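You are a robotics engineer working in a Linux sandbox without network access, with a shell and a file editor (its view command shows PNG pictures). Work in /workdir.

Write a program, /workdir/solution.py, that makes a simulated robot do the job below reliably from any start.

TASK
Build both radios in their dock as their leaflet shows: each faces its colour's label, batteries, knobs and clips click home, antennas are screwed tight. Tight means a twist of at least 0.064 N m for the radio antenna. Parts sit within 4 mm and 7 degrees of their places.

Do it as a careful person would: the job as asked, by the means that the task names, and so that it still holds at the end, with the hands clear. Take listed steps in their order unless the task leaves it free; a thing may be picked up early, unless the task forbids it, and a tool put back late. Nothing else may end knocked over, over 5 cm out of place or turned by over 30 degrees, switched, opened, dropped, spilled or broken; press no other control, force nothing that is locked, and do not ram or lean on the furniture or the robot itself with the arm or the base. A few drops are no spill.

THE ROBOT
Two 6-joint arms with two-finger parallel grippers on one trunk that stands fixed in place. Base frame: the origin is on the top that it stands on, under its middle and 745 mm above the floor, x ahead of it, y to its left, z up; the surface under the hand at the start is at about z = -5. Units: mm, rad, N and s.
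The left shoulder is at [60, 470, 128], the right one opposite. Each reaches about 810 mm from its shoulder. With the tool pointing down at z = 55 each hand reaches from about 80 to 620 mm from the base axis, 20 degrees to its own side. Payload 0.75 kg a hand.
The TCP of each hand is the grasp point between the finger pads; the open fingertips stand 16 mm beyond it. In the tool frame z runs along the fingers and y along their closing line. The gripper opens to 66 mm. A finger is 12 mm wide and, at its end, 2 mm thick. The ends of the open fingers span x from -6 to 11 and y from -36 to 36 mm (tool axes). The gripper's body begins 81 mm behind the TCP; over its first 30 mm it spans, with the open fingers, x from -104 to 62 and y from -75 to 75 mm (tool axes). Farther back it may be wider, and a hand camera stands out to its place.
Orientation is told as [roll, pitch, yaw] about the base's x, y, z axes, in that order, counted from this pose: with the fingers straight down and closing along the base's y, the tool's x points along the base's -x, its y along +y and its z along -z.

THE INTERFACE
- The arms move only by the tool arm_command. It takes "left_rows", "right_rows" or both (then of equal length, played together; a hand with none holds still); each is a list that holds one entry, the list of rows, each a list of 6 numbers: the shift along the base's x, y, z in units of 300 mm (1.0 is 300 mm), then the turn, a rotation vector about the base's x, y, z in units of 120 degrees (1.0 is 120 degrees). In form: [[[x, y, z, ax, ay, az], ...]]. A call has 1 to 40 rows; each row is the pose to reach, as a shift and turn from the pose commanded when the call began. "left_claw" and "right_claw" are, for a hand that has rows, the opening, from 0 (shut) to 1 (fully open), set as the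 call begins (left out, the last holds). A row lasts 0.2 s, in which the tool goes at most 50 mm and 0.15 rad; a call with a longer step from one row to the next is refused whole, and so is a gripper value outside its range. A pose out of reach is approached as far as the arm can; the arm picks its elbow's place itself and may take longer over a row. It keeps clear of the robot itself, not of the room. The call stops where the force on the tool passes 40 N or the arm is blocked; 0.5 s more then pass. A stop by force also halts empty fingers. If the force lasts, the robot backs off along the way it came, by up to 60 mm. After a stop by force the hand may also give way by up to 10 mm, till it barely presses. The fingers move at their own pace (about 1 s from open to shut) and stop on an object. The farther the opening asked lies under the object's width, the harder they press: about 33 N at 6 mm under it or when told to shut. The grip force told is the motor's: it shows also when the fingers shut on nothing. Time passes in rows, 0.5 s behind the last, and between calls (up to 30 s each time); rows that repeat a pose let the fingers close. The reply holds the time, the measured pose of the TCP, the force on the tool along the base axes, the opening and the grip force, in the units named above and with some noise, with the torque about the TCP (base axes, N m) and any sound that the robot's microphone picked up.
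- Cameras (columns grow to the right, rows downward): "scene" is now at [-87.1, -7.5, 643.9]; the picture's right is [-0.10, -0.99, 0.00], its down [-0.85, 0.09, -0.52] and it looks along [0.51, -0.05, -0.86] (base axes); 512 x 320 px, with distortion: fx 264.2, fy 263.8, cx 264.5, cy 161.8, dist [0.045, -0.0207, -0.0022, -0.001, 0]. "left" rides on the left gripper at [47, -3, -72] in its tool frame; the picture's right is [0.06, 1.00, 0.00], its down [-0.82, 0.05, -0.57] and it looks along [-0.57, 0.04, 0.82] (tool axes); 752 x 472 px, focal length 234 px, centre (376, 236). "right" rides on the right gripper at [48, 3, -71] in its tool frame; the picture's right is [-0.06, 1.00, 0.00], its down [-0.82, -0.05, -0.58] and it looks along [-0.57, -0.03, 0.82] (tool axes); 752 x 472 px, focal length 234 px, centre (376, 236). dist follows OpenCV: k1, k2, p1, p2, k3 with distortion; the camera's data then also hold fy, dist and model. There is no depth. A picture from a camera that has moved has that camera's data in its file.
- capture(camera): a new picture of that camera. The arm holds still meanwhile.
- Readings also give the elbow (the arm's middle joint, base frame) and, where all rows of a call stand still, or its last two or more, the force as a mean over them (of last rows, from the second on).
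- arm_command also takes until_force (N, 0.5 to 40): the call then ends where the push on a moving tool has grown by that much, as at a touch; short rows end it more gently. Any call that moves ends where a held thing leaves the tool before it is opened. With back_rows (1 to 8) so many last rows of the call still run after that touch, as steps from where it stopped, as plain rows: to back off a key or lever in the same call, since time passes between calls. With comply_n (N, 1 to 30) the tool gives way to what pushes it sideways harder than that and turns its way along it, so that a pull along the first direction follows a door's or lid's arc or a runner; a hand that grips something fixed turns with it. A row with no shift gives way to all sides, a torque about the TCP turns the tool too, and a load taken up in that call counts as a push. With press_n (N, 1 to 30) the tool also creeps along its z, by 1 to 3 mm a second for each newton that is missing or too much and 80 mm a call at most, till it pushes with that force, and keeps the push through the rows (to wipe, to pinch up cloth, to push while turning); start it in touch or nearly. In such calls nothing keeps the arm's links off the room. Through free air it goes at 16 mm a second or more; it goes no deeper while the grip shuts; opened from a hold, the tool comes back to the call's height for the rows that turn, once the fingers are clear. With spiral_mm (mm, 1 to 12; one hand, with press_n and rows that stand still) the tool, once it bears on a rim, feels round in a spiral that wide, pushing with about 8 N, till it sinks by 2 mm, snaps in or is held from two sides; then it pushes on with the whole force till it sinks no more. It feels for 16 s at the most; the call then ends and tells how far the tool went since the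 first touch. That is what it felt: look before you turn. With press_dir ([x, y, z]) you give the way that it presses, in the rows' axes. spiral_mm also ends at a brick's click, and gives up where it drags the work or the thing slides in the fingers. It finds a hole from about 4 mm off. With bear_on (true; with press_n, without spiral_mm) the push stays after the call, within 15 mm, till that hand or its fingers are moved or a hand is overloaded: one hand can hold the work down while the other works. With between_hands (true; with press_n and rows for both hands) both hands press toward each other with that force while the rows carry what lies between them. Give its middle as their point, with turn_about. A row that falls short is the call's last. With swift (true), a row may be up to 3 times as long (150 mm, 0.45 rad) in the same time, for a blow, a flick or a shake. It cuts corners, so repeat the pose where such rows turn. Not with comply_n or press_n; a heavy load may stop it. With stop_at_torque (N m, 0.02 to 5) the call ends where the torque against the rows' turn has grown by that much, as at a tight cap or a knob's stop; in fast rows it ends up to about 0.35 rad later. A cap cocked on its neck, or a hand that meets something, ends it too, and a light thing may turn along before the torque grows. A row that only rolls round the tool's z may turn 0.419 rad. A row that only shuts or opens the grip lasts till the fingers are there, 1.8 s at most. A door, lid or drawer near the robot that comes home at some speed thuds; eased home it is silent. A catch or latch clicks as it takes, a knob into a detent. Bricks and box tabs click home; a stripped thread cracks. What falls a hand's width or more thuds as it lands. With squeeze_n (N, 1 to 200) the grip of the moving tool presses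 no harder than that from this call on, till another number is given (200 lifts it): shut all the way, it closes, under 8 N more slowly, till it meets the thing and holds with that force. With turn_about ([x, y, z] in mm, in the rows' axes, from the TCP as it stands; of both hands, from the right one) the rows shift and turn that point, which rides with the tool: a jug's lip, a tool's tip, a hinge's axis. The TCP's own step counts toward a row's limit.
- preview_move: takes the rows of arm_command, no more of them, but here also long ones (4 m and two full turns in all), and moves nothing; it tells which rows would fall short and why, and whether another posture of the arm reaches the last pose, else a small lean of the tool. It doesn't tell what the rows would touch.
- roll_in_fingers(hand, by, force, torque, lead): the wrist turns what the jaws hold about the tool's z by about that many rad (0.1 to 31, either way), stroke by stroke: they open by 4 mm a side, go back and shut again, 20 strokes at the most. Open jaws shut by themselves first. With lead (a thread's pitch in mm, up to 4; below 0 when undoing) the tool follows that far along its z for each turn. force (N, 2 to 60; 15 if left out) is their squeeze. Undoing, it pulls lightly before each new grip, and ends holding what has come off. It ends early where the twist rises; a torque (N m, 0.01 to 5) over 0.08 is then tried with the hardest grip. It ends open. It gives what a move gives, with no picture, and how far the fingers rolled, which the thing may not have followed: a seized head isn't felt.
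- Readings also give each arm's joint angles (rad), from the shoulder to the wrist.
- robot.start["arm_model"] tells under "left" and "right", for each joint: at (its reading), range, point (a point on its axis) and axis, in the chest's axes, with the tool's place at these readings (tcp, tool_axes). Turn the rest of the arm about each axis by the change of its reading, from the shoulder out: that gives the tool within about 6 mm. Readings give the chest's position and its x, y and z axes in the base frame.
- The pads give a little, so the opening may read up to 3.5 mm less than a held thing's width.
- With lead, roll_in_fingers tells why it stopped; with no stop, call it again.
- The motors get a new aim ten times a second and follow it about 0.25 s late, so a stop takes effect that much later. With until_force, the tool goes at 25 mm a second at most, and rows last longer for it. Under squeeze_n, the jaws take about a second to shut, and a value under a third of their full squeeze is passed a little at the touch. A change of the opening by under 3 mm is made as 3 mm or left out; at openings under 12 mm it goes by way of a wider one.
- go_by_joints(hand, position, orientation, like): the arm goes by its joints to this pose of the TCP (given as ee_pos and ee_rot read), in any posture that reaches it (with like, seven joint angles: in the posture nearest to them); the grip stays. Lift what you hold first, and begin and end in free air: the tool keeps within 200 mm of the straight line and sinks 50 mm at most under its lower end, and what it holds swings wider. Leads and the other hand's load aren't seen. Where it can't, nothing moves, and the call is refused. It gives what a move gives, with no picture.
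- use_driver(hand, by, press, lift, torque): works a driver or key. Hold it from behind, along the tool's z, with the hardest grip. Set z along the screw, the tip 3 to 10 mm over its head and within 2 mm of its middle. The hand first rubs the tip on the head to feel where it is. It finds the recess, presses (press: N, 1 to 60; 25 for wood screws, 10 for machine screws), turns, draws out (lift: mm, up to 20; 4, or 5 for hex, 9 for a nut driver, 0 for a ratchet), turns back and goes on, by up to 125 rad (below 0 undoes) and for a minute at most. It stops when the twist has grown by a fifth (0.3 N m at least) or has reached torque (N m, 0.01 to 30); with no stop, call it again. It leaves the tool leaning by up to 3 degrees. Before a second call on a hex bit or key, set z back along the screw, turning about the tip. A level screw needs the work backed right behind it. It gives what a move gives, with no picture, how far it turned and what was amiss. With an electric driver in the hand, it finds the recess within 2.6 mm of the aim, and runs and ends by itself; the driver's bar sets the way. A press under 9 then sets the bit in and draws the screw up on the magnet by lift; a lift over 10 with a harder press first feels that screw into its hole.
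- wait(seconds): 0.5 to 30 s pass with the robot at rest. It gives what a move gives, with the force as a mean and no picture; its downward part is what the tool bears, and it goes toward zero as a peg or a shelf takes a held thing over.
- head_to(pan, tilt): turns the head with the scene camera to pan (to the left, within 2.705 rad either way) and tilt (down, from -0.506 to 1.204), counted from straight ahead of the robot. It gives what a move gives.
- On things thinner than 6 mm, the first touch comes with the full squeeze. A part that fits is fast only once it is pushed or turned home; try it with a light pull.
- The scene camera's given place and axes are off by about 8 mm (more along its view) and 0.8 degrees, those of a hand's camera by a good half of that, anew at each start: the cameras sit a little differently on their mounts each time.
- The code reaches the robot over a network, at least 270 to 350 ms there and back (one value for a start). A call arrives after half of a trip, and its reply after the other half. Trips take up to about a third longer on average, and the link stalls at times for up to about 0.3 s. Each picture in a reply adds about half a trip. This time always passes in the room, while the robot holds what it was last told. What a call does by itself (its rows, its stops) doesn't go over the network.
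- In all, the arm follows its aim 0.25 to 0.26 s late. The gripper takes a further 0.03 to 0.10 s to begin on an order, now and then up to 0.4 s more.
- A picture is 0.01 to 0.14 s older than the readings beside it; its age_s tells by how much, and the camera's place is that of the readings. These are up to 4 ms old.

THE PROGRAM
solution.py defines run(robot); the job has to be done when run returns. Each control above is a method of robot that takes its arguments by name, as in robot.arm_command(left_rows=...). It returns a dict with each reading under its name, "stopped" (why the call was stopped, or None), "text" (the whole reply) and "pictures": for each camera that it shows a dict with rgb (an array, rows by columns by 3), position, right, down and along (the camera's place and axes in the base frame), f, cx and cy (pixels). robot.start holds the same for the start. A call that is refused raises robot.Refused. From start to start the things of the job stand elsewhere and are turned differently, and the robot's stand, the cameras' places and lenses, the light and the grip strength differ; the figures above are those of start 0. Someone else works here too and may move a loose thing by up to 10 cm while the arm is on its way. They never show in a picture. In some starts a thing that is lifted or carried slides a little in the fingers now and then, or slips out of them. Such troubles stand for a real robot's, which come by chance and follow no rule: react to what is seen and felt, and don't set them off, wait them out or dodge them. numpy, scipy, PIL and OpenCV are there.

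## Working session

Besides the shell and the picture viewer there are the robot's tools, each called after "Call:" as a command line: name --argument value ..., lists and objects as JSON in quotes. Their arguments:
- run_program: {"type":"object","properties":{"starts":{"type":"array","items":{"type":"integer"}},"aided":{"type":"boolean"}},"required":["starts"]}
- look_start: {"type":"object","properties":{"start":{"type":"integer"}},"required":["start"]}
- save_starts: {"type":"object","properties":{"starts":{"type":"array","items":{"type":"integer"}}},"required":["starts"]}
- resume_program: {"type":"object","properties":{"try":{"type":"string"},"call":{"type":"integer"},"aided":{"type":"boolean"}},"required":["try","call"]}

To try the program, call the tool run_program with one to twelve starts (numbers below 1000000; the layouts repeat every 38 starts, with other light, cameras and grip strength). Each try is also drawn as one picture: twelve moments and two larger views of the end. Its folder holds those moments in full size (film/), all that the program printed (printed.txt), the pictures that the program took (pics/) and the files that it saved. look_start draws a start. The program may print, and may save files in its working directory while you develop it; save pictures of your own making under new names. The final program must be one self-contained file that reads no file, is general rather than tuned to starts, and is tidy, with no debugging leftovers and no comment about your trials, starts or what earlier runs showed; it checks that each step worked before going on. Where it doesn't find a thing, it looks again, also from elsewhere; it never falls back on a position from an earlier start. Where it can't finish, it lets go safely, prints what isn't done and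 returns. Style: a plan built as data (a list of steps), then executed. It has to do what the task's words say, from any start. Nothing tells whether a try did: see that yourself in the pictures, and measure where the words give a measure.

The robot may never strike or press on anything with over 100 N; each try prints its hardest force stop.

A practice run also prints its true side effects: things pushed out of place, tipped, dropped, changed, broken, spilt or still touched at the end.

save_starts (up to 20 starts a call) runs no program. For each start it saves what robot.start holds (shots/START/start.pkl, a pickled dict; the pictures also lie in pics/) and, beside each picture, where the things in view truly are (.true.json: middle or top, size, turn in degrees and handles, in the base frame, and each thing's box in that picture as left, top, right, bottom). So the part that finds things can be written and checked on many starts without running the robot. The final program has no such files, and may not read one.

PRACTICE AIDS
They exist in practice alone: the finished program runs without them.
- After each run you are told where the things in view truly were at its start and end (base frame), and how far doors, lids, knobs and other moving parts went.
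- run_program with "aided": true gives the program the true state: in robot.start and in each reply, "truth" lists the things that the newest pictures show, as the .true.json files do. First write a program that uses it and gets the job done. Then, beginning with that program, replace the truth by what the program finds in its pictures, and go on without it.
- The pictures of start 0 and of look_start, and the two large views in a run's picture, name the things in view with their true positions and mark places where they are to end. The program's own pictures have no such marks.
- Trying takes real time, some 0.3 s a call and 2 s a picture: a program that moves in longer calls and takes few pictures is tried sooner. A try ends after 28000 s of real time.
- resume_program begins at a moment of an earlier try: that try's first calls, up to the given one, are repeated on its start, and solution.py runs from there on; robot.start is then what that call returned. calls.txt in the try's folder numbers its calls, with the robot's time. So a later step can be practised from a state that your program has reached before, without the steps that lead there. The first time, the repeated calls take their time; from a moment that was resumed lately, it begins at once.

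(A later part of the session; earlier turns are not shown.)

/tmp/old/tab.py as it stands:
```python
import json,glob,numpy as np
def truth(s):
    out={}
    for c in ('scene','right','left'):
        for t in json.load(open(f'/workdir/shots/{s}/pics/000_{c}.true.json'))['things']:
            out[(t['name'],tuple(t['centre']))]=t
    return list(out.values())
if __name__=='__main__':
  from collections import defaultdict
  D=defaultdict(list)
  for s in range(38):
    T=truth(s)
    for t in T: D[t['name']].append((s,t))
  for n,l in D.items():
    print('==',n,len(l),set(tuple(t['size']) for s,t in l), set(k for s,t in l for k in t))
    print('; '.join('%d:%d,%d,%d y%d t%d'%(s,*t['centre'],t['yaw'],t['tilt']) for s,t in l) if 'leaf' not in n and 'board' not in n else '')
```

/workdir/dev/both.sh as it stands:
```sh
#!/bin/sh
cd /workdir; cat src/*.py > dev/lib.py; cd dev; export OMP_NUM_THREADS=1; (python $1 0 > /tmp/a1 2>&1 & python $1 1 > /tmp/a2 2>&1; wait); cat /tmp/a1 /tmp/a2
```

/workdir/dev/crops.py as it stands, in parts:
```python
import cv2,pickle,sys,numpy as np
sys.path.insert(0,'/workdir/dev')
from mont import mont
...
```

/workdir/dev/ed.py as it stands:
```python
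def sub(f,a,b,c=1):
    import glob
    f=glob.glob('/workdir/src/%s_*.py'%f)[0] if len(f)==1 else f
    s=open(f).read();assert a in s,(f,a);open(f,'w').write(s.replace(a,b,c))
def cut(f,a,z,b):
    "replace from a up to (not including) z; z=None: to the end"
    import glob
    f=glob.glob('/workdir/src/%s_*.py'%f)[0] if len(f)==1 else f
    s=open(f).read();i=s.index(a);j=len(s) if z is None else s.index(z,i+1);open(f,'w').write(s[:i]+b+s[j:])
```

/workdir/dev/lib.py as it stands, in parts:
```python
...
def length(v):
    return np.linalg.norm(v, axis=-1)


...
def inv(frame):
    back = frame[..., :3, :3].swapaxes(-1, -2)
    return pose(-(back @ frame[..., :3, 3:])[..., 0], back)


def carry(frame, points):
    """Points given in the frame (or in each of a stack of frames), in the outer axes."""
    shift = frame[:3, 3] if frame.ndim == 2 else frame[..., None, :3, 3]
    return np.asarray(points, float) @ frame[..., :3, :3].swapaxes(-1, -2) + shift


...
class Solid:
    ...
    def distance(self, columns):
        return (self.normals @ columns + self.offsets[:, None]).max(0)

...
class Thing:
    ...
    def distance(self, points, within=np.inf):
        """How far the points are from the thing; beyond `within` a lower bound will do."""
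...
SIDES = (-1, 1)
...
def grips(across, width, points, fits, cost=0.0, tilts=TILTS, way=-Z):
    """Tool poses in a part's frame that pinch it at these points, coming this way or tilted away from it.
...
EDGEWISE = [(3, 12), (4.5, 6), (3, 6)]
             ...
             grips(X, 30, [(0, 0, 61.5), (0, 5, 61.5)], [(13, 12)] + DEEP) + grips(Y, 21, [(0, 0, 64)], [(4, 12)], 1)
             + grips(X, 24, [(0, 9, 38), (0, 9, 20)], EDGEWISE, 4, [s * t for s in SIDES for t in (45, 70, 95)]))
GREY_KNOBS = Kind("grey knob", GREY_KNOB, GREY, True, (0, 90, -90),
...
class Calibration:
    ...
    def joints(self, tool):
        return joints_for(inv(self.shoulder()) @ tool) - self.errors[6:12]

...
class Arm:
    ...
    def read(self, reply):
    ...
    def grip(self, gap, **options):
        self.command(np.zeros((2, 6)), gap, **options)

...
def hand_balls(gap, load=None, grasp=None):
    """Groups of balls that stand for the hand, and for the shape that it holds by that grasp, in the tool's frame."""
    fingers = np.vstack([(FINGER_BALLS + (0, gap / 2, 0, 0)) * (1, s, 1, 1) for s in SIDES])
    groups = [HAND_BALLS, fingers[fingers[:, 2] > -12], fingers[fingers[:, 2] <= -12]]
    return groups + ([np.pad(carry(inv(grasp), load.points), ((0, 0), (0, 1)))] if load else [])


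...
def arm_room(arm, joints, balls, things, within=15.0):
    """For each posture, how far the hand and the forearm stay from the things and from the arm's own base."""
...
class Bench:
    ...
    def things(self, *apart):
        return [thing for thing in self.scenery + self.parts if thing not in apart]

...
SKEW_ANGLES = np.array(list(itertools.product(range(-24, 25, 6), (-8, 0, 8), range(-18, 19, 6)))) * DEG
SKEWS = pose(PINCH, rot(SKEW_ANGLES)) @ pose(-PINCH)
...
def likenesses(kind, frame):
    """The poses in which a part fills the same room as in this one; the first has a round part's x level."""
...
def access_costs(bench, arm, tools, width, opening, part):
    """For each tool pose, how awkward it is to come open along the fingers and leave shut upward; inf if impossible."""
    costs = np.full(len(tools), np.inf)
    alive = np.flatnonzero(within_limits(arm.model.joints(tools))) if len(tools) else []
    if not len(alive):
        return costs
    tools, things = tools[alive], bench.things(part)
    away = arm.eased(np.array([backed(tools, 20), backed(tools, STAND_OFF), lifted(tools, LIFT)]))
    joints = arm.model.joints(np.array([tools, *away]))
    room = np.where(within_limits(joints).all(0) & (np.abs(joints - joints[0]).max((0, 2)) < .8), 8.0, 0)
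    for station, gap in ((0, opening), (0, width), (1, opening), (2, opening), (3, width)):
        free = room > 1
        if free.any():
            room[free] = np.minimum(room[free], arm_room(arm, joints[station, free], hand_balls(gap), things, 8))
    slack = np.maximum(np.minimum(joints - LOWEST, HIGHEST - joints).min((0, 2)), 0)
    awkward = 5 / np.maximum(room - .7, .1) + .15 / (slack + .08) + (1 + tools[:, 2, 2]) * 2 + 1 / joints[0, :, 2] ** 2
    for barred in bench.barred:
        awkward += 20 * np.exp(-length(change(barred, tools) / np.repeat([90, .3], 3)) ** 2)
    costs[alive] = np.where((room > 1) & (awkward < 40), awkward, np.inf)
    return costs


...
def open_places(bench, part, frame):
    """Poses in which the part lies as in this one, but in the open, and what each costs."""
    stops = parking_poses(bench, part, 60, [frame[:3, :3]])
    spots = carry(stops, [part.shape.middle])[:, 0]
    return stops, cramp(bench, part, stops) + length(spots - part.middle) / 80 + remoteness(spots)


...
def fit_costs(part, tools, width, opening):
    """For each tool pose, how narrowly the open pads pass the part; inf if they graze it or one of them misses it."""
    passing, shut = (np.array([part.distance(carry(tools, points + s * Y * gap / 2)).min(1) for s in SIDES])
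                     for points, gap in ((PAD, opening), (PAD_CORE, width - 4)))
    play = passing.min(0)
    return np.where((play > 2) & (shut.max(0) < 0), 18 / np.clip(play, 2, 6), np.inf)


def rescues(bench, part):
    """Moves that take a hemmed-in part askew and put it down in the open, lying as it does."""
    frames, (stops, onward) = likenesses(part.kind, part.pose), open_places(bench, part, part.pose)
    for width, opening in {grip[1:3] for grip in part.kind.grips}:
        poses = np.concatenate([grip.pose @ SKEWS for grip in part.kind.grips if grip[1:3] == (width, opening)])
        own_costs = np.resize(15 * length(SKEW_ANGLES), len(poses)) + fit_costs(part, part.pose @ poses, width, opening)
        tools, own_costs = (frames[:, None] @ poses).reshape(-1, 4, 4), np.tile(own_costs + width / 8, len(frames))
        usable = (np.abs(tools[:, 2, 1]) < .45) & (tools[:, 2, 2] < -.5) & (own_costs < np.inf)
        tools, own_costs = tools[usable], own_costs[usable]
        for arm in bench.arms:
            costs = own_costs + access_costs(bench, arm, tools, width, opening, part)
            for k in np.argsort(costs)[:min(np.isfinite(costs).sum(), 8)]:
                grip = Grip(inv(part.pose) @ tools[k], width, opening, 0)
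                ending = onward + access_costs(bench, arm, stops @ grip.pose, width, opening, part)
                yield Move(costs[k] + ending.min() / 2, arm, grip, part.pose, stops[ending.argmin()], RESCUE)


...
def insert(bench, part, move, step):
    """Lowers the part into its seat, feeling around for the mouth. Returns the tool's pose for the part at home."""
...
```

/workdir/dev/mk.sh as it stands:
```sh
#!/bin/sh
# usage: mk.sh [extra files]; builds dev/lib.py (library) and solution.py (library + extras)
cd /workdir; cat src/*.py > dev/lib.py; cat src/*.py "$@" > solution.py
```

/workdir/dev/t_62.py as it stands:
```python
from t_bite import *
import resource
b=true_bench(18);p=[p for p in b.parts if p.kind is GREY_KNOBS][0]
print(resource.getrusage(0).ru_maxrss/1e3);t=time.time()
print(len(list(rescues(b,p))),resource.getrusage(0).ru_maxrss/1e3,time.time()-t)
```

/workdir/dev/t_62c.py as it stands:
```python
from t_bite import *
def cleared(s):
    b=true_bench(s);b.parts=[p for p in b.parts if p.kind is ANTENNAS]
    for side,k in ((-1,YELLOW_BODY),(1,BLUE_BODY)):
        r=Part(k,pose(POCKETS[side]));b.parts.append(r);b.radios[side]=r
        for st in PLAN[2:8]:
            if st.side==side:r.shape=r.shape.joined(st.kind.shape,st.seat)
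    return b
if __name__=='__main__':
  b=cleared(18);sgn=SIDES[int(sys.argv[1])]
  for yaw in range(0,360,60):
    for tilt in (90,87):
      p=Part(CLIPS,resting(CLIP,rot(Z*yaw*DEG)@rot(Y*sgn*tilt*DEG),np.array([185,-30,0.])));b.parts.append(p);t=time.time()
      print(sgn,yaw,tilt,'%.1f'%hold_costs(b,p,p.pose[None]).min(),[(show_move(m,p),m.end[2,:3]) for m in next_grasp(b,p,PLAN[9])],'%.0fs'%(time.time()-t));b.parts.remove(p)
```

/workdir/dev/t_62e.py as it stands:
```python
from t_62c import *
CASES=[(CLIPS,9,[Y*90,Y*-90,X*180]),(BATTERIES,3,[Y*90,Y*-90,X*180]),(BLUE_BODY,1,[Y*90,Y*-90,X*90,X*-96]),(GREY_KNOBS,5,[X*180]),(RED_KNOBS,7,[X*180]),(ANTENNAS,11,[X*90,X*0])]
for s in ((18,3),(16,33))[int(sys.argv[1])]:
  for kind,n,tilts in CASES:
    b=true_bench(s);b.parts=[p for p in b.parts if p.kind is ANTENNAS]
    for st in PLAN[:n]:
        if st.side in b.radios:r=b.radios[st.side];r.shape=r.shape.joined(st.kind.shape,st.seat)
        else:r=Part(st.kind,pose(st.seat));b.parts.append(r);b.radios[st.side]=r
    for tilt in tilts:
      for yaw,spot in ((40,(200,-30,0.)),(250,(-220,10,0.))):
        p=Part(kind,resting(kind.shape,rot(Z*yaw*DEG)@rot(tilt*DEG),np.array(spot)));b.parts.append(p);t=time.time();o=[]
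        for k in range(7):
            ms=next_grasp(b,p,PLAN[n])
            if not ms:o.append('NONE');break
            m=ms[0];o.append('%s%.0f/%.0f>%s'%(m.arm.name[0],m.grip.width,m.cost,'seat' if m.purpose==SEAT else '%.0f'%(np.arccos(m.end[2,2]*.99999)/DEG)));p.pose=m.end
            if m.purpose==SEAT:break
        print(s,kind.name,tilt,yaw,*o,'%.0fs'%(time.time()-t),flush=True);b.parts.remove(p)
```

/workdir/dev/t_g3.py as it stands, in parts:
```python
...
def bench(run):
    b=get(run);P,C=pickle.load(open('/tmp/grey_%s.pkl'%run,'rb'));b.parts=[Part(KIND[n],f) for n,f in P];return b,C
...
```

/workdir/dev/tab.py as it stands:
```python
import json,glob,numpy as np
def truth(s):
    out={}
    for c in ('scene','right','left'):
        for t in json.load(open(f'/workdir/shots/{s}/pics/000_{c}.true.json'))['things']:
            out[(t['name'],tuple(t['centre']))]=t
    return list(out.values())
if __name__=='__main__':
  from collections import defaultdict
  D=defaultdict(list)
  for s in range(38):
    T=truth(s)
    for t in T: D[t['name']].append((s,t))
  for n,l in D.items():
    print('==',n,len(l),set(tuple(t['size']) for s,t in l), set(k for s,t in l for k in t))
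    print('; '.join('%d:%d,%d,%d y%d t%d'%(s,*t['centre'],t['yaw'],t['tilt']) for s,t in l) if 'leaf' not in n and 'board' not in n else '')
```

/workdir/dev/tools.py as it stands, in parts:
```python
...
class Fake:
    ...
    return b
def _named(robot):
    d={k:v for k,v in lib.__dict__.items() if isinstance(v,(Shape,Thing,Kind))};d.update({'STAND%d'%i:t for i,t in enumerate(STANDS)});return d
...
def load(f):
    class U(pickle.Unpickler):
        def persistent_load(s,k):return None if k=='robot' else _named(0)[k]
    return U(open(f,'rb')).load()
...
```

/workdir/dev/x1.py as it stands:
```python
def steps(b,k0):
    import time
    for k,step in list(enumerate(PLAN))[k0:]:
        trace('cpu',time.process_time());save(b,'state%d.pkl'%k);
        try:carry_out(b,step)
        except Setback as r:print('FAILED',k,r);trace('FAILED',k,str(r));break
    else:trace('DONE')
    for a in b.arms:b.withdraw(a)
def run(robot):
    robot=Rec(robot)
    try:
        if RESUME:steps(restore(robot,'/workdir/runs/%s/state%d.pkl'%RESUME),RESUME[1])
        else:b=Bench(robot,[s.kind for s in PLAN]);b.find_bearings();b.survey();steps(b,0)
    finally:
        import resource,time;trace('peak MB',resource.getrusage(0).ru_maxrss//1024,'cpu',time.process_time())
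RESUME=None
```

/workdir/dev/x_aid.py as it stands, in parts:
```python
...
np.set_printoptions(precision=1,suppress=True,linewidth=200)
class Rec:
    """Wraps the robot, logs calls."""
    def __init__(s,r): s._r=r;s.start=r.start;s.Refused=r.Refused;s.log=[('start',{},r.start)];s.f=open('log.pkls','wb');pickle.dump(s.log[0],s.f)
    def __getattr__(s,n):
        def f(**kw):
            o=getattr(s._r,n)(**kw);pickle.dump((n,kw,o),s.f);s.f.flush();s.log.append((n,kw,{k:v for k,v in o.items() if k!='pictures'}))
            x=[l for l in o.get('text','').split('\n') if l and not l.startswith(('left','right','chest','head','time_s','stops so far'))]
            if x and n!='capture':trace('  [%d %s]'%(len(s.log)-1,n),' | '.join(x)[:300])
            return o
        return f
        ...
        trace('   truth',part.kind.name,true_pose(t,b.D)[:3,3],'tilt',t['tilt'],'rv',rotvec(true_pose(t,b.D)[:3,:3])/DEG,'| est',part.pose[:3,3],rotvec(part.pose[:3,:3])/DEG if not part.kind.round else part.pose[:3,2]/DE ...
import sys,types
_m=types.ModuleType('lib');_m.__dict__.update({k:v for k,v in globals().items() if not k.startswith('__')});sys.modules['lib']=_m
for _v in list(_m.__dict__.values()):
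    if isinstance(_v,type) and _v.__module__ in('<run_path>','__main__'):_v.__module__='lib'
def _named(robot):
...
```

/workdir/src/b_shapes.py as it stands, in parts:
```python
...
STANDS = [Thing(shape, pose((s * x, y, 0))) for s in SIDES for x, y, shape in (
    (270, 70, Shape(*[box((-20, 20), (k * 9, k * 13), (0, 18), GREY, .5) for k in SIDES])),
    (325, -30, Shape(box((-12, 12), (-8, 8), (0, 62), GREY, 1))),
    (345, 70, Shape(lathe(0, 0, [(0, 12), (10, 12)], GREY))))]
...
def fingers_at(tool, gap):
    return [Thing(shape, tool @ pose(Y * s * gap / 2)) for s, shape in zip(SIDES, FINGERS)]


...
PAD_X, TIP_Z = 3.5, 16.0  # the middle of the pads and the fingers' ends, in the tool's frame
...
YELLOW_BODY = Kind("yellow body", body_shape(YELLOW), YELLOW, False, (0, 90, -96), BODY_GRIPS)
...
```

```bash
cd /workdir; cat > /tmp/e.py <<'EOF'
import sys;sys.path.insert(0,'/workdir/dev')
from ed import *
sub('h','''    costs = np.full(len(tools), np.inf)
    alive =''','''    if len(tools) > 4000:
        return np.hstack([access_costs(bench, arm, half, width, opening, part) for half in np.array_split(tools, 2)])
    costs = np.full(len(tools), np.inf)
    alive =''')
cut('h','def rescues(bench, part):','        for arm in bench.arms:\n            costs = own_costs','''def skew_tools(part, grip):
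    """Tool poses that take the part from above, askew of the way that this grip does, and what each costs."""
    tools = likenesses(part.kind, part.pose)[:, None] @ grip.pose @ SKEWS
    costs = 15 * length(SKEW_ANGLES) + fit_costs(part, tools[0], grip.width, grip.opening) + grip.width / 8
    usable = (np.abs(tools[..., 2, 1]) < .45) & (tools[..., 2, 2] < -.5) & (costs < np.inf)
    return tools[usable], np.broadcast_to(costs, usable.shape)[usable]


def rescues(bench, part):
    """Moves that take a hemmed-in part askew and put it down in the open, lying as it does."""
    stops, onward = open_places(bench, part, part.pose)
    for width, opening in {grip[1:3] for grip in part.kind.grips}:
        choices = [skew_tools(part, grip) for grip in part.kind.grips if grip[1:3] == (width, opening)]
        tools, own_costs = (np.concatenate(column) for column in zip(*choices))
''')
sub('b','''             + grips(X, 24, [(0, 9, 38), (0, 9, 20)], EDGEWISE, 4, [s * t for s in SIDES for t in (45, 70, 95)]))''','''             + grips(X, 24, [(0, 9, 38), (0, 9, 20)], EDGEWISE, 4, np.outer(SIDES, (45, 70, 95, 130)).flat))''')
EOF
python /tmp/e.py; cat src/*.py > dev/lib.py; cd dev; OMP_NUM_THREADS=1 python t_62.py; cd ..; sh dev/both.sh t_bite.py
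```

```text
88.144
16 280.832 23.408626794815063
16 battery [-38.  83.   8.] 16.4 l SHOVE w0.0 o0 by [-90.   0.] 5s
16 clip [-281.   99.    3.] 23.4 l RESC w30.0 o42 bite [ 5.5 13.5] play 3.7 | 13.2 l SHOVE w0.0 o0 by [-55.  20.] 5s
18 battery [-370.   26.    8.] 22.2 l RESC w48.0 o54 bite [ 7.5 12. ] play 2.4 | 72.2 l SHOVE w0.0 o0 by [ 25. -21.] 5s
18 red knob [-406.  -64.   -4.] 24.4 l RESC w14.2 o26 bite [6.5 6.5] play 4.3 | 28.1 l SHOVE w0.0 o0 by [ 16. -89.] 9s
20 battery [75. 88.  8.] 22.6 r RESC w48.0 o60 bite [11.5 11.5] play 3.6 | 14.4 r SHOVE w0.0 o0 by [58.  0.] 5s
26 battery [-32. -96.   8.] 16.1 r SHOVE w0.0 o0 by [-58.   0.] 4s
26 clip [-347.   24.    4.] 15.8 l RESC w24.0 o36 bite [5. 4.] play 4.4 | 17.4 l SHOVE w0.0 o0 by [ 85. -31.] 7s
34 battery [  15. -104.    9.] 23.9 l RESC w48.0 o60 bite [ 8.5 13. ] play 3.5 | 23.3 l SHOVE w0.0 o0 by [-90.   0.] 5s
34 red knob [403. 118.  -2.] 15.3 r park w14.2 o26 bite [5.5 5.5] play 6.1 | 13.8 r RESC w17.0 o29 bite [6.5 8. ] play 5.5 | 33.6 r SHOVE w0.0 o0 by [44. 37.] 6s
36 clip [379. -24.   4.] 37.8 r SHOVE w0.0 o0 by [-45. -78.] 7s
13 battery [41. 94.  8.] 23.9 l RESC w48.0 o60 bite [10. 12.] play 4.1 | 20.9 r SHOVE w0.0 o0 by [25. 21.] 5s
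17 battery [346. -69.   8.] 18.1 r RESC w48.0 o60 bite [10.5 11. ] play 5.2 | 10.6 r SHOVE w0.0 o0 by [-44. -37.] 6s
29 battery [ 74. -92.   9.] 27.7 r RESC w48.0 o60 bite [11.5 10.5] play 2.3 | 39.6 l SHOVE w0.0 o0 by [31. 11.] 5s
```

```bash
cd /workdir; grep -n "skew_tools" src/h_planning.py | head; cat runs/062_start7674/printed.txt; ls runs/062_start7674; wc -l runs/062_start7674/calls.txt; grep -n -i "refus\|stopped" runs/062_start7674/calls.txt | head; sed -n 1,5p runs/062_start7674/calls.txt
```

```text
139:def skew_tools(part, grip):
151:        choices = [skew_tools(part, grip) for grip in part.kind.grips if grip[1:3] == (width, opening)]
Setback: no free way for the left arm.
Setback: no free way for the left arm.
Setback: no free way for the left arm.
Setback: row 1 steps farther than a row can; nothing moved.
Setback: the right arm was stopped in row 5 (right hand): the held thing left the tool; the commanded pose is now the measured one.
Setback: the right arm was stopped in row 28 (right hand): the held thing left the tool; the commanded pose is now the measured one.
An antenna is tight at 0.143 N m.
An antenna is tight at 0.138 N m.
Both radios are built.
calls.txt
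film
film.png
pics
printed.txt
solution.py
785 runs/062_start7674/calls.txt
1 1.9 s arm_command
2 4.2 s arm_command
3 4.6 s capture
4 10.7 s arm_command
5 11.1 s capture
```

```bash
cd /workdir; sh dev/both.sh t_62e.py | grep -i "clip\|NONE"
```

```text
18 clip [ 0. 90.  0.] 40 r21/2>0 r30/6>seat 1s
18 clip [ 0. 90.  0.] 250 l21/2>90 r21/4>0 r30/5>seat 2s
18 clip [ -0. -90.  -0.] 40 r21/4>0 r30/5>seat 1s
18 clip [ -0. -90.  -0.] 250 l21/2>90 r21/3>0 r30/5>seat 2s
18 clip [180.   0.   0.] 40 NONE 8s
18 clip [180.   0.   0.] 250 NONE 7s
3 clip [ 0. 90.  0.] 40 r21/2>0 r30/5>seat 1s
3 clip [ 0. 90.  0.] 250 l21/3>0 l30/5>seat 1s
3 clip [ -0. -90.  -0.] 40 l21/5>0 l30/5>seat 1s
3 clip [ -0. -90.  -0.] 250 l21/3>0 l30/5>seat 1s
3 clip [180.   0.   0.] 40 r24/6>72 l30/3>0 l30/5>seat 3s
3 clip [180.   0.   0.] 250 NONE 8s
16 clip [ 0. 90.  0.] 40 r21/2>0 r30/5>seat 1s
16 clip [ 0. 90.  0.] 250 l21/3>0 l30/5>seat 1s
16 clip [ -0. -90.  -0.] 40 r21/4>0 r30/5>seat 1s
16 clip [ -0. -90.  -0.] 250 l21/3>0 l30/5>seat 1s
16 clip [180.   0.   0.] 40 r24/7>72 r30/4>0 r30/5>seat 3s
16 clip [180.   0.   0.] 250 NONE 7s
33 clip [ 0. 90.  0.] 40 r21/2>0 r30/5>seat 1s
33 clip [ 0. 90.  0.] 250 l21/2>90 r21/6>0 r30/5>seat 2s
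33 clip [ -0. -90.  -0.] 40 r21/4>0 r30/5>seat 1s
33 clip [ -0. -90.  -0.] 250 l21/2>90 r21/2>0 r30/5>seat 2s
33 clip [180.   0.   0.] 40 NONE 7s
33 clip [180.   0.   0.] 250 NONE 7s
```

```bash
cd /workdir; sh dev/mk.sh dev/x_aid.py dev/x1.py; df -h /workdir | tail -1; du -sh runs
```

```text
/dev/vda        252G   12G   70G  15% /
8.8G	runs
```

Call:
run_program --starts '[7674,7626,7618,7616]' --aided true

```text
start 7674: the program ran to its end; ended at 3972 s after 1186 calls; force stops 0; side effects: none; picture: runs/064_start7674/film.png
truly, at the start (base frame, mm): yellow radio body middle [213.0, 212.0, 65.0], turned -37.0 degrees; blue radio body middle [109.0, -173.0, 65.0], turned -125.0 degrees; battery pack middle [252.0, 292.0, 14.0], turned -147.0 degrees; grey channel knob middle [174.0, 123.0, 13.0], turned 26.0 degrees; red volume knob middle [352.0, 72.0, 14.0], turned 132.0 degrees; belt clip middle [289.0, 194.0, 9.0], turned -8.0 degrees; radio antenna middle [373.0, 337.0, 48.0], turned -101.0 degrees; battery pack middle [273.0, -210.0, 14.0], turned -119.0 degrees; grey channel knob middle [95.0, -321.0, 13.0], turned 12.0 degrees; red volume knob middle [346.0, -58.0, 14.0], turned -102.0 degrees; belt clip middle [148.0, -357.0, 9.0], turned -106.0 degrees; radio antenna middle [247.0, -341.0, 48.0], turned -101.0 degrees; radio leaflet middle [484.0, -300.0, 128.0], turned -101.0 degrees; sauce pump leaflet middle [590.0, 174.0, 128.0], turned -101.0 degrees
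truly, at the end (base frame, mm): yellow radio body middle [249.0, 60.0, 85.0], turned -100.0 degrees; blue radio body middle [231.0, -38.0, 85.0], turned -101.0 degrees; battery pack middle [260.0, 58.0, 91.0], turned -99.0 degrees; grey channel knob middle [240.0, 60.0, 147.0], turned -163.0 degrees; red volume knob middle [237.0, 42.0, 144.0], turned 69.0 degrees; belt clip middle [262.0, 58.0, 109.0], turned -100.0 degrees; radio antenna middle [373.0, 337.0, 48.0], turned -101.0 degrees; battery pack middle [241.0, -40.0, 91.0], turned -101.0 degrees; grey channel knob middle [222.0, -38.0, 147.0], turned 20.0 degrees; red volume knob middle [218.0, -56.0, 144.0], turned 18.0 degrees; belt clip middle [161.0, -391.0, 30.0], turned -72.0 degrees; radio antenna middle [247.0, -341.0, 48.0], turned -101.0 degrees; radio leaflet middle [484.0, -300.0, 128.0], turned -101.0 degrees
Setback: the right arm was stopped in row 5 (right hand): the held thing left the tool; the commanded pose is now the measured one.
Setback: there is no way to take the clip.
Setback: there is no way to take the clip.
Setback: there is no way to take the clip.
Setback: there is no way to take the clip.
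Setback: there is no way to take the clip.
Setback: no clip was found.
Setback: there is no way to take the clip.
FAILED 9 there is no way to take the clip

start 7626: the program ran to its end; ended at 1584 s after 686 calls; force stops 1, the hardest at 40 N; side effects: none; picture: runs/064_start7626/film.png
truly, at the start (base frame, mm): yellow radio body middle [-1.0, 128.0, 19.0], turned -84.0 degrees; blue radio body middle [211.0, -260.0, 60.0], turned 128.0 degrees; battery pack middle [114.0, 2.0, 9.0], turned -157.0 degrees; grey channel knob middle [281.0, 400.0, -2.0], turned -20.0 degrees; red volume knob middle [199.0, 259.0, 9.0], turned -156.0 degrees; belt clip middle [163.0, 336.0, 4.0], turned 161.0 degrees; radio antenna middle [208.0, 344.0, 43.0], turned -77.0 degrees; battery pack middle [358.0, -92.0, 9.0], turned -176.0 degrees; grey channel knob middle [298.0, -397.0, -2.0], turned -93.0 degrees; red volume knob middle [136.0, -205.0, -2.0], turned 102.0 degrees; belt clip middle [131.0, -105.0, 1.0], turned 70.0 degrees; radio antenna middle [358.0, -330.0, 43.0], turned -77.0 degrees; sauce pump leaflet middle [472.0, 279.0, 123.0], turned -77.0 degrees; radio leaflet middle [556.0, -183.0, 123.0], turned -77.0 degrees
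truly, at the end (base frame, mm): yellow radio body middle [203.0, 41.0, 80.0], turned -79.0 degrees; blue radio body middle [224.0, -58.0, 80.0], turned -77.0 degrees; battery pack middle [214.0, 43.0, 86.0], turned -79.0 degrees; grey channel knob middle [195.0, 38.0, 142.0], turned -111.0 degrees; red volume knob middle [198.0, 20.0, 140.0], turned -84.0 degrees; belt clip middle [216.0, 43.0, 104.0], turned -79.0 degrees; radio antenna middle [191.0, 58.0, 174.0], turned 71.0 degrees; battery pack middle [235.0, -56.0, 86.0], turned -77.0 degrees; grey channel knob middle [216.0, -61.0, 142.0], turned -46.0 degrees; red volume knob middle [220.0, -79.0, 140.0], turned 148.0 degrees; belt clip middle [237.0, -55.0, 104.0], turned -78.0 degrees; radio antenna middle [211.0, -41.0, 174.0], turned 14.0 degrees; sauce pump leaflet middle [472.0, 279.0, 123.0], turned -77.0 degrees
Setback: the left arm was stopped in row 3 (left hand): the force on the tool passed its limit at 40 N (the readings are from after the stop); the commanded pose is now the measured one.
An antenna is tight at 0.155 N m.
An antenna is tight at 0.136 N m.

start 7618: the program ran to its end; ended at 1416 s after 640 calls; force stops 0; side effects: none; picture: runs/064_start7618/film.png
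truly, at the start (base frame, mm): yellow radio body middle [320.0, 133.0, 69.0], turned 103.0 degrees; blue radio body middle [365.0, -367.0, 69.0], turned 15.0 degrees; battery pack middle [192.0, 333.0, 18.0], turned -52.0 degrees; grey channel knob middle [260.0, 251.0, 21.0], turned -32.0 degrees; red volume knob middle [96.0, 346.0, 7.0], turned -172.0 degrees; belt clip middle [120.0, 196.0, 13.0], turned 76.0 degrees; radio antenna middle [241.0, 320.0, 52.0], turned -76.0 degrees; battery pack middle [420.0, -108.0, 16.0], turned 118.0 degrees; grey channel knob middle [235.0, -302.0, 17.0], turned -41.0 degrees; red volume knob middle [359.0, -21.0, 18.0], turned 154.0 degrees; belt clip middle [449.0, -160.0, 13.0], turned -71.0 degrees; radio antenna middle [413.0, -348.0, 52.0], turned -76.0 degrees; sauce pump leaflet middle [507.0, 265.0, 132.0], turned -76.0 degrees; radio leaflet middle [610.0, -162.0, 132.0], turned -75.0 degrees; twin radio dock middle [259.0, -32.0, 31.0], turned -76.0 degrees
truly, at the end (base frame, mm): yellow radio body middle [247.0, 17.0, 89.0], turned -77.0 degrees; blue radio body middle [271.0, -80.0, 89.0], turned -78.0 degrees; battery pack middle [257.0, 19.0, 95.0], turned -78.0 degrees; grey channel knob middle [238.0, 14.0, 151.0], turned -79.0 degrees; red volume knob middle [242.0, -4.0, 148.0], turned 15.0 degrees; belt clip middle [259.0, 20.0, 113.0], turned -77.0 degrees; radio antenna middle [234.0, 34.0, 182.0], turned 1.0 degrees; battery pack middle [281.0, -78.0, 95.0], turned -78.0 degrees; grey channel knob middle [263.0, -83.0, 151.0], turned -94.0 degrees; red volume knob middle [267.0, -101.0, 148.0], turned 91.0 degrees; belt clip middle [284.0, -77.0, 113.0], turned -79.0 degrees; radio antenna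 middle [259.0, -63.0, 182.0], turned -62.0 degrees; sauce pump leaflet middle [507.0, 265.0, 132.0], turned -76.0 degrees
Setback: the red knob lies the other way round.
An antenna is tight at 0.105 N m.
An antenna is tight at 0.125 N m.

start 7616: the program ran to its end; ended at 1539 s after 702 calls; force stops 0; side effects: none; picture: runs/064_start7616/film.png
truly, at the start (base frame, mm): yellow radio body middle [402.0, 100.0, 60.0], turned -80.0 degrees; blue radio body middle [166.0, 74.0, 60.0], turned -158.0 degrees; battery pack middle [354.0, 74.0, 9.0], turned 4.0 degrees; grey channel knob middle [272.0, 233.0, 8.0], turned -122.0 degrees; red volume knob middle [209.0, 235.0, 10.0], turned -80.0 degrees; belt clip middle [351.0, 317.0, 5.0], turned 10.0 degrees; radio antenna middle [317.0, 379.0, 44.0], turned -86.0 degrees; battery pack middle [388.0, -86.0, 9.0], turned 50.0 degrees; grey channel knob middle [205.0, -179.0, 9.0], turned -119.0 degrees; red volume knob middle [249.0, -291.0, 10.0], turned 28.0 degrees; belt clip middle [257.0, -344.0, -1.0], turned -10.0 degrees; radio antenna middle [370.0, -309.0, 44.0], turned -86.0 degrees; twin radio dock middle [274.0, 30.0, 22.0], turned -86.0 degrees; white parts board middle [284.0, 31.0, 27.0], turned -86.0 degrees; radio leaflet middle [568.0, -194.0, 124.0], turned -88.0 degrees; sauce pump leaflet middle [569.0, 279.0, 124.0], turned -86.0 degrees
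truly, at the end (base frame, mm): yellow radio body middle [269.0, 79.0, 80.0], turned -88.0 degrees; blue radio body middle [277.0, -20.0, 80.0], turned -85.0 degrees; battery pack middle [280.0, 80.0, 86.0], turned -87.0 degrees; grey channel knob middle [261.0, 78.0, 143.0], turned 65.0 degrees; red volume knob middle [261.0, 59.0, 140.0], turned 127.0 degrees; belt clip middle [283.0, 80.0, 105.0], turned -86.0 degrees; radio antenna middle [260.0, 98.0, 174.0], turned 47.0 degrees; battery pack middle [288.0, -20.0, 86.0], turned -85.0 degrees; grey channel knob middle [268.0, -22.0, 143.0], turned 143.0 degrees; red volume knob middle [270.0, -41.0, 140.0], turned -110.0 degrees; belt clip middle [290.0, -19.0, 105.0], turned -86.0 degrees; radio antenna middle [266.0, -2.0, 174.0], turned 26.0 degrees; sauce pump leaflet middle [569.0, 279.0, 124.0], turned -86.0 degrees
Setback: the battery is not where it was.
An antenna is tight at 0.152 N m.
An antenna is tight at 0.164 N m.
```

```bash
cd /workdir; grep -h "peak" runs/064_*/trace.txt; grep -n -B14 -A12 "passed its limit" runs/064_start7626/trace.txt | cut -c1-220 | head -60; echo; awk '/saved state9/{f=1} f' runs/064_start7674/trace.txt | cut -c1-200 | head -90
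```

```text
peak MB 324 cpu 114.96
peak MB 348 cpu 89.37
peak MB 400 cpu 119.63
peak MB 575 cpu 1073.19
7-  found clip (76 -101.8 -0.6) 0.83/0.98 tilt 63 err 1.5
8-  found clip (-347.8 24.4 4.1) 0.80/0.97 tilt 72 err 0.9
9-  found antenna (-346.2 70.2 42.9) 0.80/0.90 tilt 1 err 1.1
10-     rejected battery (-31.8 -95.7 8.4) 0.68/0.88 tilt 90 err 0.4
11-     rejected battery (113.2 122 9.2) 0.80/0.98 tilt 90 err 0.8
12-  found battery (-31.8 -95.7 8.4) 0.68/0.88 tilt 90 err 0.3
13-  found grey knob (-385 154.5 -1.6) 0.73/0.92 tilt 90 hole -0.10 err 1.7
14-  found grey knob (397.7 -2.8 -2.9) 0.66/0.86 tilt 87 hole -0.04 err 0.5
15-     rejected grey knob (-22.3 236.2 -1.8) 0.61/0.84 tilt 93 hole -0.16 err 371.1
16-cpu 53.43
17-saved state0.pkl at call 47
18-== yellow body -1 left 3.15 (-215.4 46.9 29.3) (0.3 -1 0) lean [14, 14] (22, 34, 1.5) 
19-  #50 yellow body 0.98 true (-209.3 -129.8 18.8) err (0 -0.8 -0.9) tilt 90/90
20-  confirm 0.86 122.43 
21:  [52 arm_command] stopped in row 3 (left hand): the force on the tool passed its limit at 40 N (the readings are from after the stop); the commanded pose is now the measured one
22:! the left arm was stopped in row 3 (left hand): the force on the tool passed its limit at 40 N (the readings are from after the stop); the commanded pose is now the measured one
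23:!! the left arm was stopped in row 3 (left hand): the force on the tool passed its limit at 40 N (the readings are from after the stop); the commanded pose is now the measured one
24-== yellow body -1 left 16.07 (-253.7 -167.9 17.9) (0.5 -0.9 0) lean [17, 17] (0, 0, 0) SHOVE
25-  #57 yellow body 0.67 true (-202 -136.9 18.8) err (-4.9 7.5 -0.5) tilt 90/90
26-  confirm 0.59 146.97 
27-  shoved (-44.4 -37.3 0) (-43.5 -37.4 0.5) (0.9 -6.2 -1.7) 0.0
28-  found yellow body (-211.7 -216.2 17.2) 0.68/0.84 tilt 90 err 1.4
29-== yellow body -1 left 2.76 (-175.2 -70 -1.1) (0 0 1) lean [30, 60] (22, 34, 1.0) 
30-  #71 yellow body 0.97 true (-242.5 -165.9 18.8) err (-0.6 -0.4 -1.1) tilt 90/90
31-  confirm 0.89 101.36 
32-  gripped 21.4 (-1.4 0 0.5 0 -0.1 0)
33-  #80 yellow body 0.98 moved (-0.1 0 -0.3 0.1 1 0.2) true (-176.5 -69.9 36.5) err (-1.3 1.4 -0.4) tilt 1/1
34-  parked (-1.2 -0.8 1.4 0.3 0.1 -0.5) (-3 3.1 21.2)
35-== yellow body -1 left 1.36 last (0 0 1) lean [0, 0] (22, 34, 0.0) 

saved state9.pkl at call 438
== clip 1 right 42.01 (397.3 96.8 -6.9) (-0.1 -0.9 0.3) lean [6, 6] (0, 0, 0) SHOVE
  #443 clip 1.00 true (381.8 7.8 -7) err (0 0.6 0.1) tilt 72/72
  confirm 0.93 13.6 
  shoved (15.6 88.6 0) (17.6 89.4 -0.5) (-3.3 -2.9 0.3) 0.0
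  found clip (423.9 40.6 -5.6) 0.75/0.97 tilt 72 err 1.2
== clip 1 right 10.32 (225 2.3 -7.4) (0 -1 0.3) lean [58, 58] (24, 36, 4.5) 
  #461 clip 0.92 true (446.3 62.9 -17.1) err (0.3 0.8 0.9) tilt 72/72
  confirm 0.81 51.83 
  gripped 22.8 (-0.4 0 -0.9 -0.1 0.3 0)
  [468 arm_command] stopped in row 5 (right hand): the held thing left the tool; the commanded pose is now the measured one
! the right arm was stopped in row 5 (right hand): the held thing left the tool; the commanded pose is now the measured one
!! the right arm was stopped in row 5 (right hand): the held thing left the tool; the commanded pose is now the measured one
  in nook (325 -30 62) 756 0.44
  in nook (397.9 -15.4 0) 2536 0.39
  in nook (0 0 0) 2632 0.51
  found clip (-85.1 -1.9 64.6) 0.51/0.97 tilt 4 err 54.0
!! there is no way to take the clip
  in nook (0 0 0) 2632 0.14
  found clip (410.3 -4.7 22.2) 0.57/0.84 tilt 178 err 2.5
  in nook (0 0 0) 2632 0.22
  in nook (325 -30 62) 756 0.08
  in nook (397.9 -15.4 0) 2536 0.57
  found clip (410.3 -4.1 22.9) 0.57/0.88 tilt 178 err 2.1
!! there is no way to take the clip
  found clip (410.4 -4.7 24.8) 0.59/0.92 tilt 179 err 1.1
  found clip (409.9 -5.3 25.7) 0.51/0.90 tilt 179 err 1.3
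!! there is no way to take the clip
  in nook (325 -30 62) 756 0.13
  in nook (397.9 -15.4 0) 2536 0.53
  found clip (410.3 -4.9 25) 0.53/0.89 tilt 180 err 0.9
!! there is no way to take the clip
  in nook (325 -30 62) 756 0.12
  in nook (397.9 -15.4 0) 2536 0.52
  found clip (410.1 -4.9 23.3) 0.52/0.85 tilt 179 err 1.4
!! there is no way to take the clip
  found clip (420.4 -18.4 24.1) 0.60/0.93 tilt 175 err 16.9
  in nook (0 0 0) 2632 0.2
  in nook (325 -30 62) 756 0.11
  in nook (-325 -30 62) 756 -0.01
  in nook (397.9 -15.4 0) 2536 0.4
  in nook (-344.3 -153.4 0) 2580 0.08
!! no clip was found
  found clip (418.6 -20.5 23.5) 0.51/0.64 tilt 179 err 17.6
  found clip (409.6 -6.3 25) 0.58/0.91 tilt 177 err 1.0
!! there is no way to take the clip
FAILED 9 there is no way to take the clip
peak MB 575 cpu 1073.19
```

```bash
cd /workdir; cat dev/seq.py; sed -n '458,472p' runs/064_start7674/calls.txt; sed -n '47,56p' runs/064_start7626/calls.txt; ls runs/064_start7674/pics | sed -n 1,400p | grep -A6 "^461" | head -20; ls runs/064_start7626/film
```

```text
import sys,glob,cv2,numpy as np
run,a,z=sys.argv[1],float(sys.argv[2]),float(sys.argv[3])
N=int(sys.argv[4]) if len(sys.argv)>4 else 4
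P=sorted(glob.glob(f'/workdir/runs/{run}/pics/*.png'),key=lambda x:int(x.split('/')[-1].split('_')[0]))
C=[l.split() for l in open(f'/workdir/runs/{run}/calls.txt') if 'capture' in l]
P=P[len(P)-len(C):];ims=[]
for p,c in zip(P,C):
    if a<=float(c[1])<=z:
        im=cv2.resize(cv2.imread(p),(int(1880/N),int(1180/N)),interpolation=cv2.INTER_AREA);cv2.putText(im,'%s %ss %s'%(c[0],c[1],p.split('/')[-1]),(4,16),0,.55,(0,0,255),2);ims.append(im)
while len(ims)%N:ims.append(0*ims[0])
cv2.imwrite('/workdir/pics/a.png',np.vstack([np.hstack(ims[i:i+N]) for i in range(0,len(ims),N)]));print(len(ims))
458 1046.2 s arm_command
459 1046.6 s capture
460 1052.0 s arm_command
461 1052.3 s capture
462 1054.5 s arm_command
463 1055.7 s arm_command
464 1057.6 s arm_command
465 1059.1 s arm_command
466 1060.8 s arm_command
467 1062.7 s arm_command
468 1065.4 s arm_command
469 1066.8 s arm_command
470 1068.7 s arm_command
471 1071.0 s arm_command
472 1074.8 s arm_command
47 147.3 s capture
48 181.9 s arm_command
49 187.1 s arm_command
50 187.4 s capture
51 189.6 s arm_command
52 190.9 s arm_command
53 192.4 s arm_command
54 193.9 s arm_command
55 196.2 s arm_command
56 208.8 s arm_command
00_0s.png
01_37s.png
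02_90s.png
03_182s.png
04_266s.png
05_376s.png
06_525s.png
07_730s.png
08_1011s.png
09_1182s.png
10_1381s.png
11_1584s.png
```

```bash
cd /workdir; python - <<'EOF'
import cv2,numpy as np
a=cv2.imread('runs/064_start7626/v0050.jpg');b=cv2.imread('runs/064_start7674/v0461.jpg')
cv2.imwrite('pics/a.png',cv2.resize(np.hstack([a,b]),None,fx=.8,fy=.8))
EOF
cat dev/tools.py | head -60
```

```text
import sys,pickle,json,glob,time
sys.path.insert(0,'/workdir/dev')
from lib import *
import lib
from mont import mont
from tab import truth
np.set_printoptions(precision=2,suppress=True,linewidth=200)
def draw(v,things,z=2,bx=None,tag=None,col=(0,255,0),others=()):
    bx=bx or (0,0,v.rgb.shape[1],v.rgb.shape[0])
    im=cv2.warpAffine(v.rgb[...,::-1].copy(),np.array([[z,0,-bx[0]*z+(z-1)/2],[0,z,-bx[1]*z+(z-1)/2]],float),(int((bx[2]-bx[0])*z),int((bx[3]-bx[1])*z)),flags=cv2.INTER_CUBIC)
    if things:
        for p in (v.project(v.outlines(things,others)[0])+.5-bx[:2])*z-.5:cv2.circle(im,(int(p[0]*8),int(p[1]*8)),5,col,-1,cv2.LINE_AA,3)
    if tag is not None: cv2.putText(im,str(tag),(3,14),0,.5,(0,0,255),1)
    return im
def around(v,p,r):
    u=v.project(np.array(p)[None])[0];return (int(u[0])-r,int(u[1])-r,int(u[0])+r,int(u[1])+r)
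def show(ims,cols,name='a'):cv2.imwrite(f'/workdir/pics/{name}.png',mont(ims,cols))
def true_dock(T):
    A=sorted([t['centre'] for t in T if 'antenna' in t['name']],key=lambda c:-c[1]);A=np.array(A,float)
    R=rot(swing(X,unit((A[-1]-A[0])*(1,1,0))));return pose((A[0]+A[-1])/2-R@(0,70,42.5),R)
HALF={'body':59,'battery':39,'clip':34,'grey':11,'red':8.5,'antenna':42.5,'leaflet':132.5}
def true_pose(t,dock):
    h=[v for k,v in HALF.items() if k in t['name']]
    return inv(dock)@pose(t['centre'],rot(Z*t['yaw']*DEG)@rot(X*t['tilt']*DEG))@pose(-Z*(h[0] if h else 0))
def read_log(run):
    import os
    if os.path.exists(f'/workdir/runs/{run}/log.pkl'):return pickle.load(open(f'/workdir/runs/{run}/log.pkl','rb'))
    L=[];f=open(f'/workdir/runs/{run}/log.pkls','rb')
    while f.peek(1):L.append(pickle.load(f))
    return L
class Fake:
    def __init__(s,start):s.start=start
    def capture(s,**k):return s.next
    def arm_command(s,**k):return s.start
def rebuild(run,upto=18):
    L=read_log(run);r=Fake(L[0][2]);b=Bench(r);b.truth={}
    for n,kw,o in L:
        if len(b.views)>=upto:break
        for t in o.get('truth') or []:b.truth[t['name'],tuple(np.round(np.array(t['centre'])/1))]=t
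        r.next=o
        if n=='capture':
            if kw['camera']=='scene':b.find_bearings()
            else:
                a=b.arms[kw['camera']=='right'];b.look(a);vs=[v for v in b.views if v.arm is a]
                if len(vs)==9:b.see_fingers(a,vs)
        else:
            for a in b.arms:a.read(o)
    T=[]
    for l in b.leaflets:place_leaflet(l,b.views)
    for t in b.truth.values():
        if not any(t['name']==u['name'] and length(np.subtract(t['centre'],u['centre']))<14 for u in T):T.append(t)
    b.truth=T;b.D=true_dock(T)
    return b
KN={'yellow radio body':YELLOW_BODY,'blue radio body':BLUE_BODY,'battery pack':BATTERIES,'belt clip':CLIPS,'grey channel knob':GREY_KNOBS,'red volume knob':RED_KNOBS,'radio antenna':ANTENNAS}
def true_bench(s):
    st=pickle.load(open(f'/workdir/shots/{s}/start.pkl','rb'));b=Bench(Fake(st));T=truth(s);D=true_dock(T)
    b.scenery+=[Thing(TRUNK,inv(D))]+[Thing(ARM_BASE,inv(D)@a.shoulder) for a in b.arms]
    for l,t in zip(b.leaflets,[t for t in T if 'leaf' in t['name']]):l.pose=true_pose(t,D)
    for a in b.arms:a.model=Calibration(inv(D)@a.shoulder,a.mount);a.joints=a.rest;a.base=Thing(ARM_BASE,inv(D)@a.shoulder)
    b.parts=[Part(KN[t['name']],true_pose(t,D)) for t in T if t['name'] in KN]
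```

View /workdir/pics/a.png

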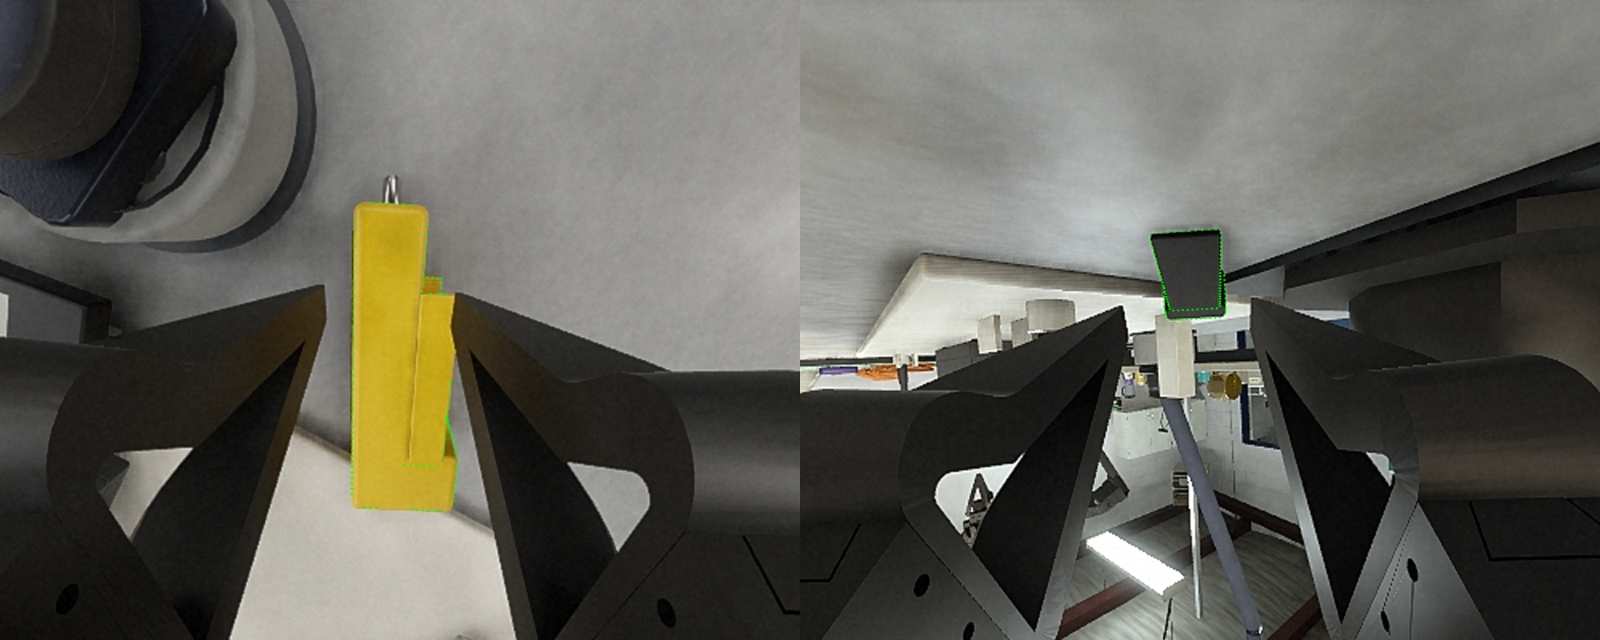

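```bash
cd /workdir; sed -n 60,100p dev/tools.py; cat dev/t_mkb.py | head -30; cat > dev/t_64.py <<'EOF'
from t_mkb import *
exec(open('x_aid.py').read().split('def _named')[0].split('import sys,types')[0].replace('class Rec','class Rec_'))
def restore2(run,k):
    r=Fake(None);d={k:v for k,v in lib.__dict__.items() if isinstance(v,(Shape,Thing,Kind))};d.update({'STAND%d'%i:t for i,t in enumerate(STANDS)});d['robot']=r
    class U(pickle.Unpickler):
        def persistent_load(s,k):return d[k]
    b,r.start=U(open(f'/workdir/runs/{run}/state{k}.pkl','rb')).load();return b
def log_part(run,a,z):
    f=open(f'/workdir/runs/{run}/log.pkls','rb');L={}
    for k in range(z+1):
        x=pickle.load(f)
        if k>=a:L[k]=x
    return L
if __name__=='__main__':
  b=restore2('064_start7626',0);L=log_part('064_start7626',49,55);p=[p for p in b.parts if p.kind is YELLOW_BODY][0];a=b.arms[0]
  for k,(n,kw,o) in L.items():
    if n!='arm_command':continue
    a.read(o);t=inv(p.pose)@a.tool
    print(k,carry(t,(PAD_X,0,16)),t[:3,2],a.gap,a.force,[round(p.distance(carry(f.pose,f.shape.points)).min(),1) for f in fingers_at(a.tool,a.gap)],arm_room(a,a.joints[None],hand_balls(a.gap),b.things(p),40))
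EOF
cd dev; python t_64.py
```

```text
    b.parts=[Part(KN[t['name']],true_pose(t,D)) for t in T if t['name'] in KN]
    return b
def _named(robot):
    d={k:v for k,v in lib.__dict__.items() if isinstance(v,(Shape,Thing,Kind))};d.update({'STAND%d'%i:t for i,t in enumerate(STANDS)});return d
def cached(run):
    import os
    f='/tmp/bench_%s.pkl'%run
    if not os.path.exists(f):
        b=rebuild(run);ids={id(v):k for k,v in _named(0).items()};b.robot.next=None
        for v in b.views:v.blurred={}
        class P(pickle.Pickler):
            def persistent_id(s,o):return ids.get(id(o))
        with open(f,'wb') as h:P(h).dump(b)
    class U(pickle.Unpickler):
        def persistent_load(s,k):return _named(0)[k]
    return U(open(f,'rb')).load()
RUNS=['012_start0','012_start5','021_start4']+['024_start%d'%s for s in (3,7,13,14,15,17,20,26,34,37)]
class Replay:
    class Refused(Exception):pass
    def __init__(s,run):s.L=read_log(run);s.start=s.L[0][2];s.i=0
    def __getattr__(s,n):
        def f(**kw):
            s.i+=1;assert s.L[s.i][0]==n,(s.i,n,s.L[s.i][0]);return s.L[s.i][2]
        return f
def _gs(v):return {k:x for k,x in v.__dict__.items() if k not in('tone','white')}|{'blurred':{}}
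View.__getstate__=_gs
def dump(o,f):
    ids={id(v):k for k,v in _named(0).items()}
    class P(pickle.Pickler):
        def persistent_id(s,o):return 'robot' if isinstance(o,(Replay,)) else ids.get(id(o))
    with open(f,'wb') as h:P(h).dump(o)
def load(f):
    class U(pickle.Unpickler):
        def persistent_load(s,k):return None if k=='robot' else _named(0)[k]
    return U(open(f,'rb')).load()
lib.trace=lib.debug_view=lib.debug_guess=lib.debug_truth=lambda *a:0
from tools import *
import os
def stream(run):
    f=open(f'/workdir/runs/{run}/log.pkls','rb')
    while f.peek(1):yield pickle.load(f)
class R2(Replay):
    def __init__(s,st):s.start=st
    def capture(s,**k):return s.next
    def arm_command(s,**k):return s.last
def rebuild(run):
    L=stream(run);st=next(L)[2];r=R2(st);r.last=st;b=Bench(r,[s.kind for s in PLAN]);T=[]
    for n,kw,o in L:
        for t in o.get('truth') or []:
            if not any(t['name']==u['name'] and length(np.subtract(t['centre'],u['centre']))<14 for u in T):T.append(t)
        r.next=o
        if n=='capture':
            if kw['camera']=='scene':b.find_bearings()
            else:
                a=b.arms[kw['camera']=='right'];b.look(a);vs=[v for v in b.views if v.arm is a]
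                if len(vs)==10:b.see_fingers(a,vs)
                if len(b.views)==20:break
        else:
            r.last=o
            for a in b.arms:a.read(o)
    b.truth=T;b.D=true_dock(T)
    for l in b.leaflets:place_leaflet(l,[b.overview]+b.views)
    return b
ALL=sorted(r for r in os.listdir('/workdir/runs') if r[:3] in os.environ.get('R','029 030 032 033').split())
def get(run):
    f='/tmp/bench_%s.pkl'%run
49 [45.6 -8.3 82.9] [-1.  -0.   0.3] 34.0 [ 0.  -1.6  3. ] [np.float64(17.3), np.float64(16.2)] [16.5]
51 [ 29.3 -12.8  93.4] [-1.  -0.   0.3] 34.5 [ 2.6  9.8 28.5] [np.float64(9.8), np.float64(2.4)] [8.9]
52 [ 29.7 -14.3  96.4] [-1.  -0.   0.3] 33.8 [-1.3 -2.   1.8] [np.float64(10.9), np.float64(0.7)] [7.1]
53 [ 29.9 -13.7  95.5] [-1.  -0.   0.3] 34.0 [ 0.1 -1.5 -1.5] [np.float64(10.4), np.float64(1.4)] [7.8]
54 [ 30.  -13.7  95.3] [-1.  -0.   0.3] 40.0 [-0.6 -0.4 -3.8] [np.float64(13.4), np.float64(4.3)] [7.9]
55 [ 79.9 -13.9  79.4] [-1.  -0.   0.3] 40.0 [ 0.3 -0.2 -5. ] [np.float64(52.4), np.float64(50.3)] [22.5]
```

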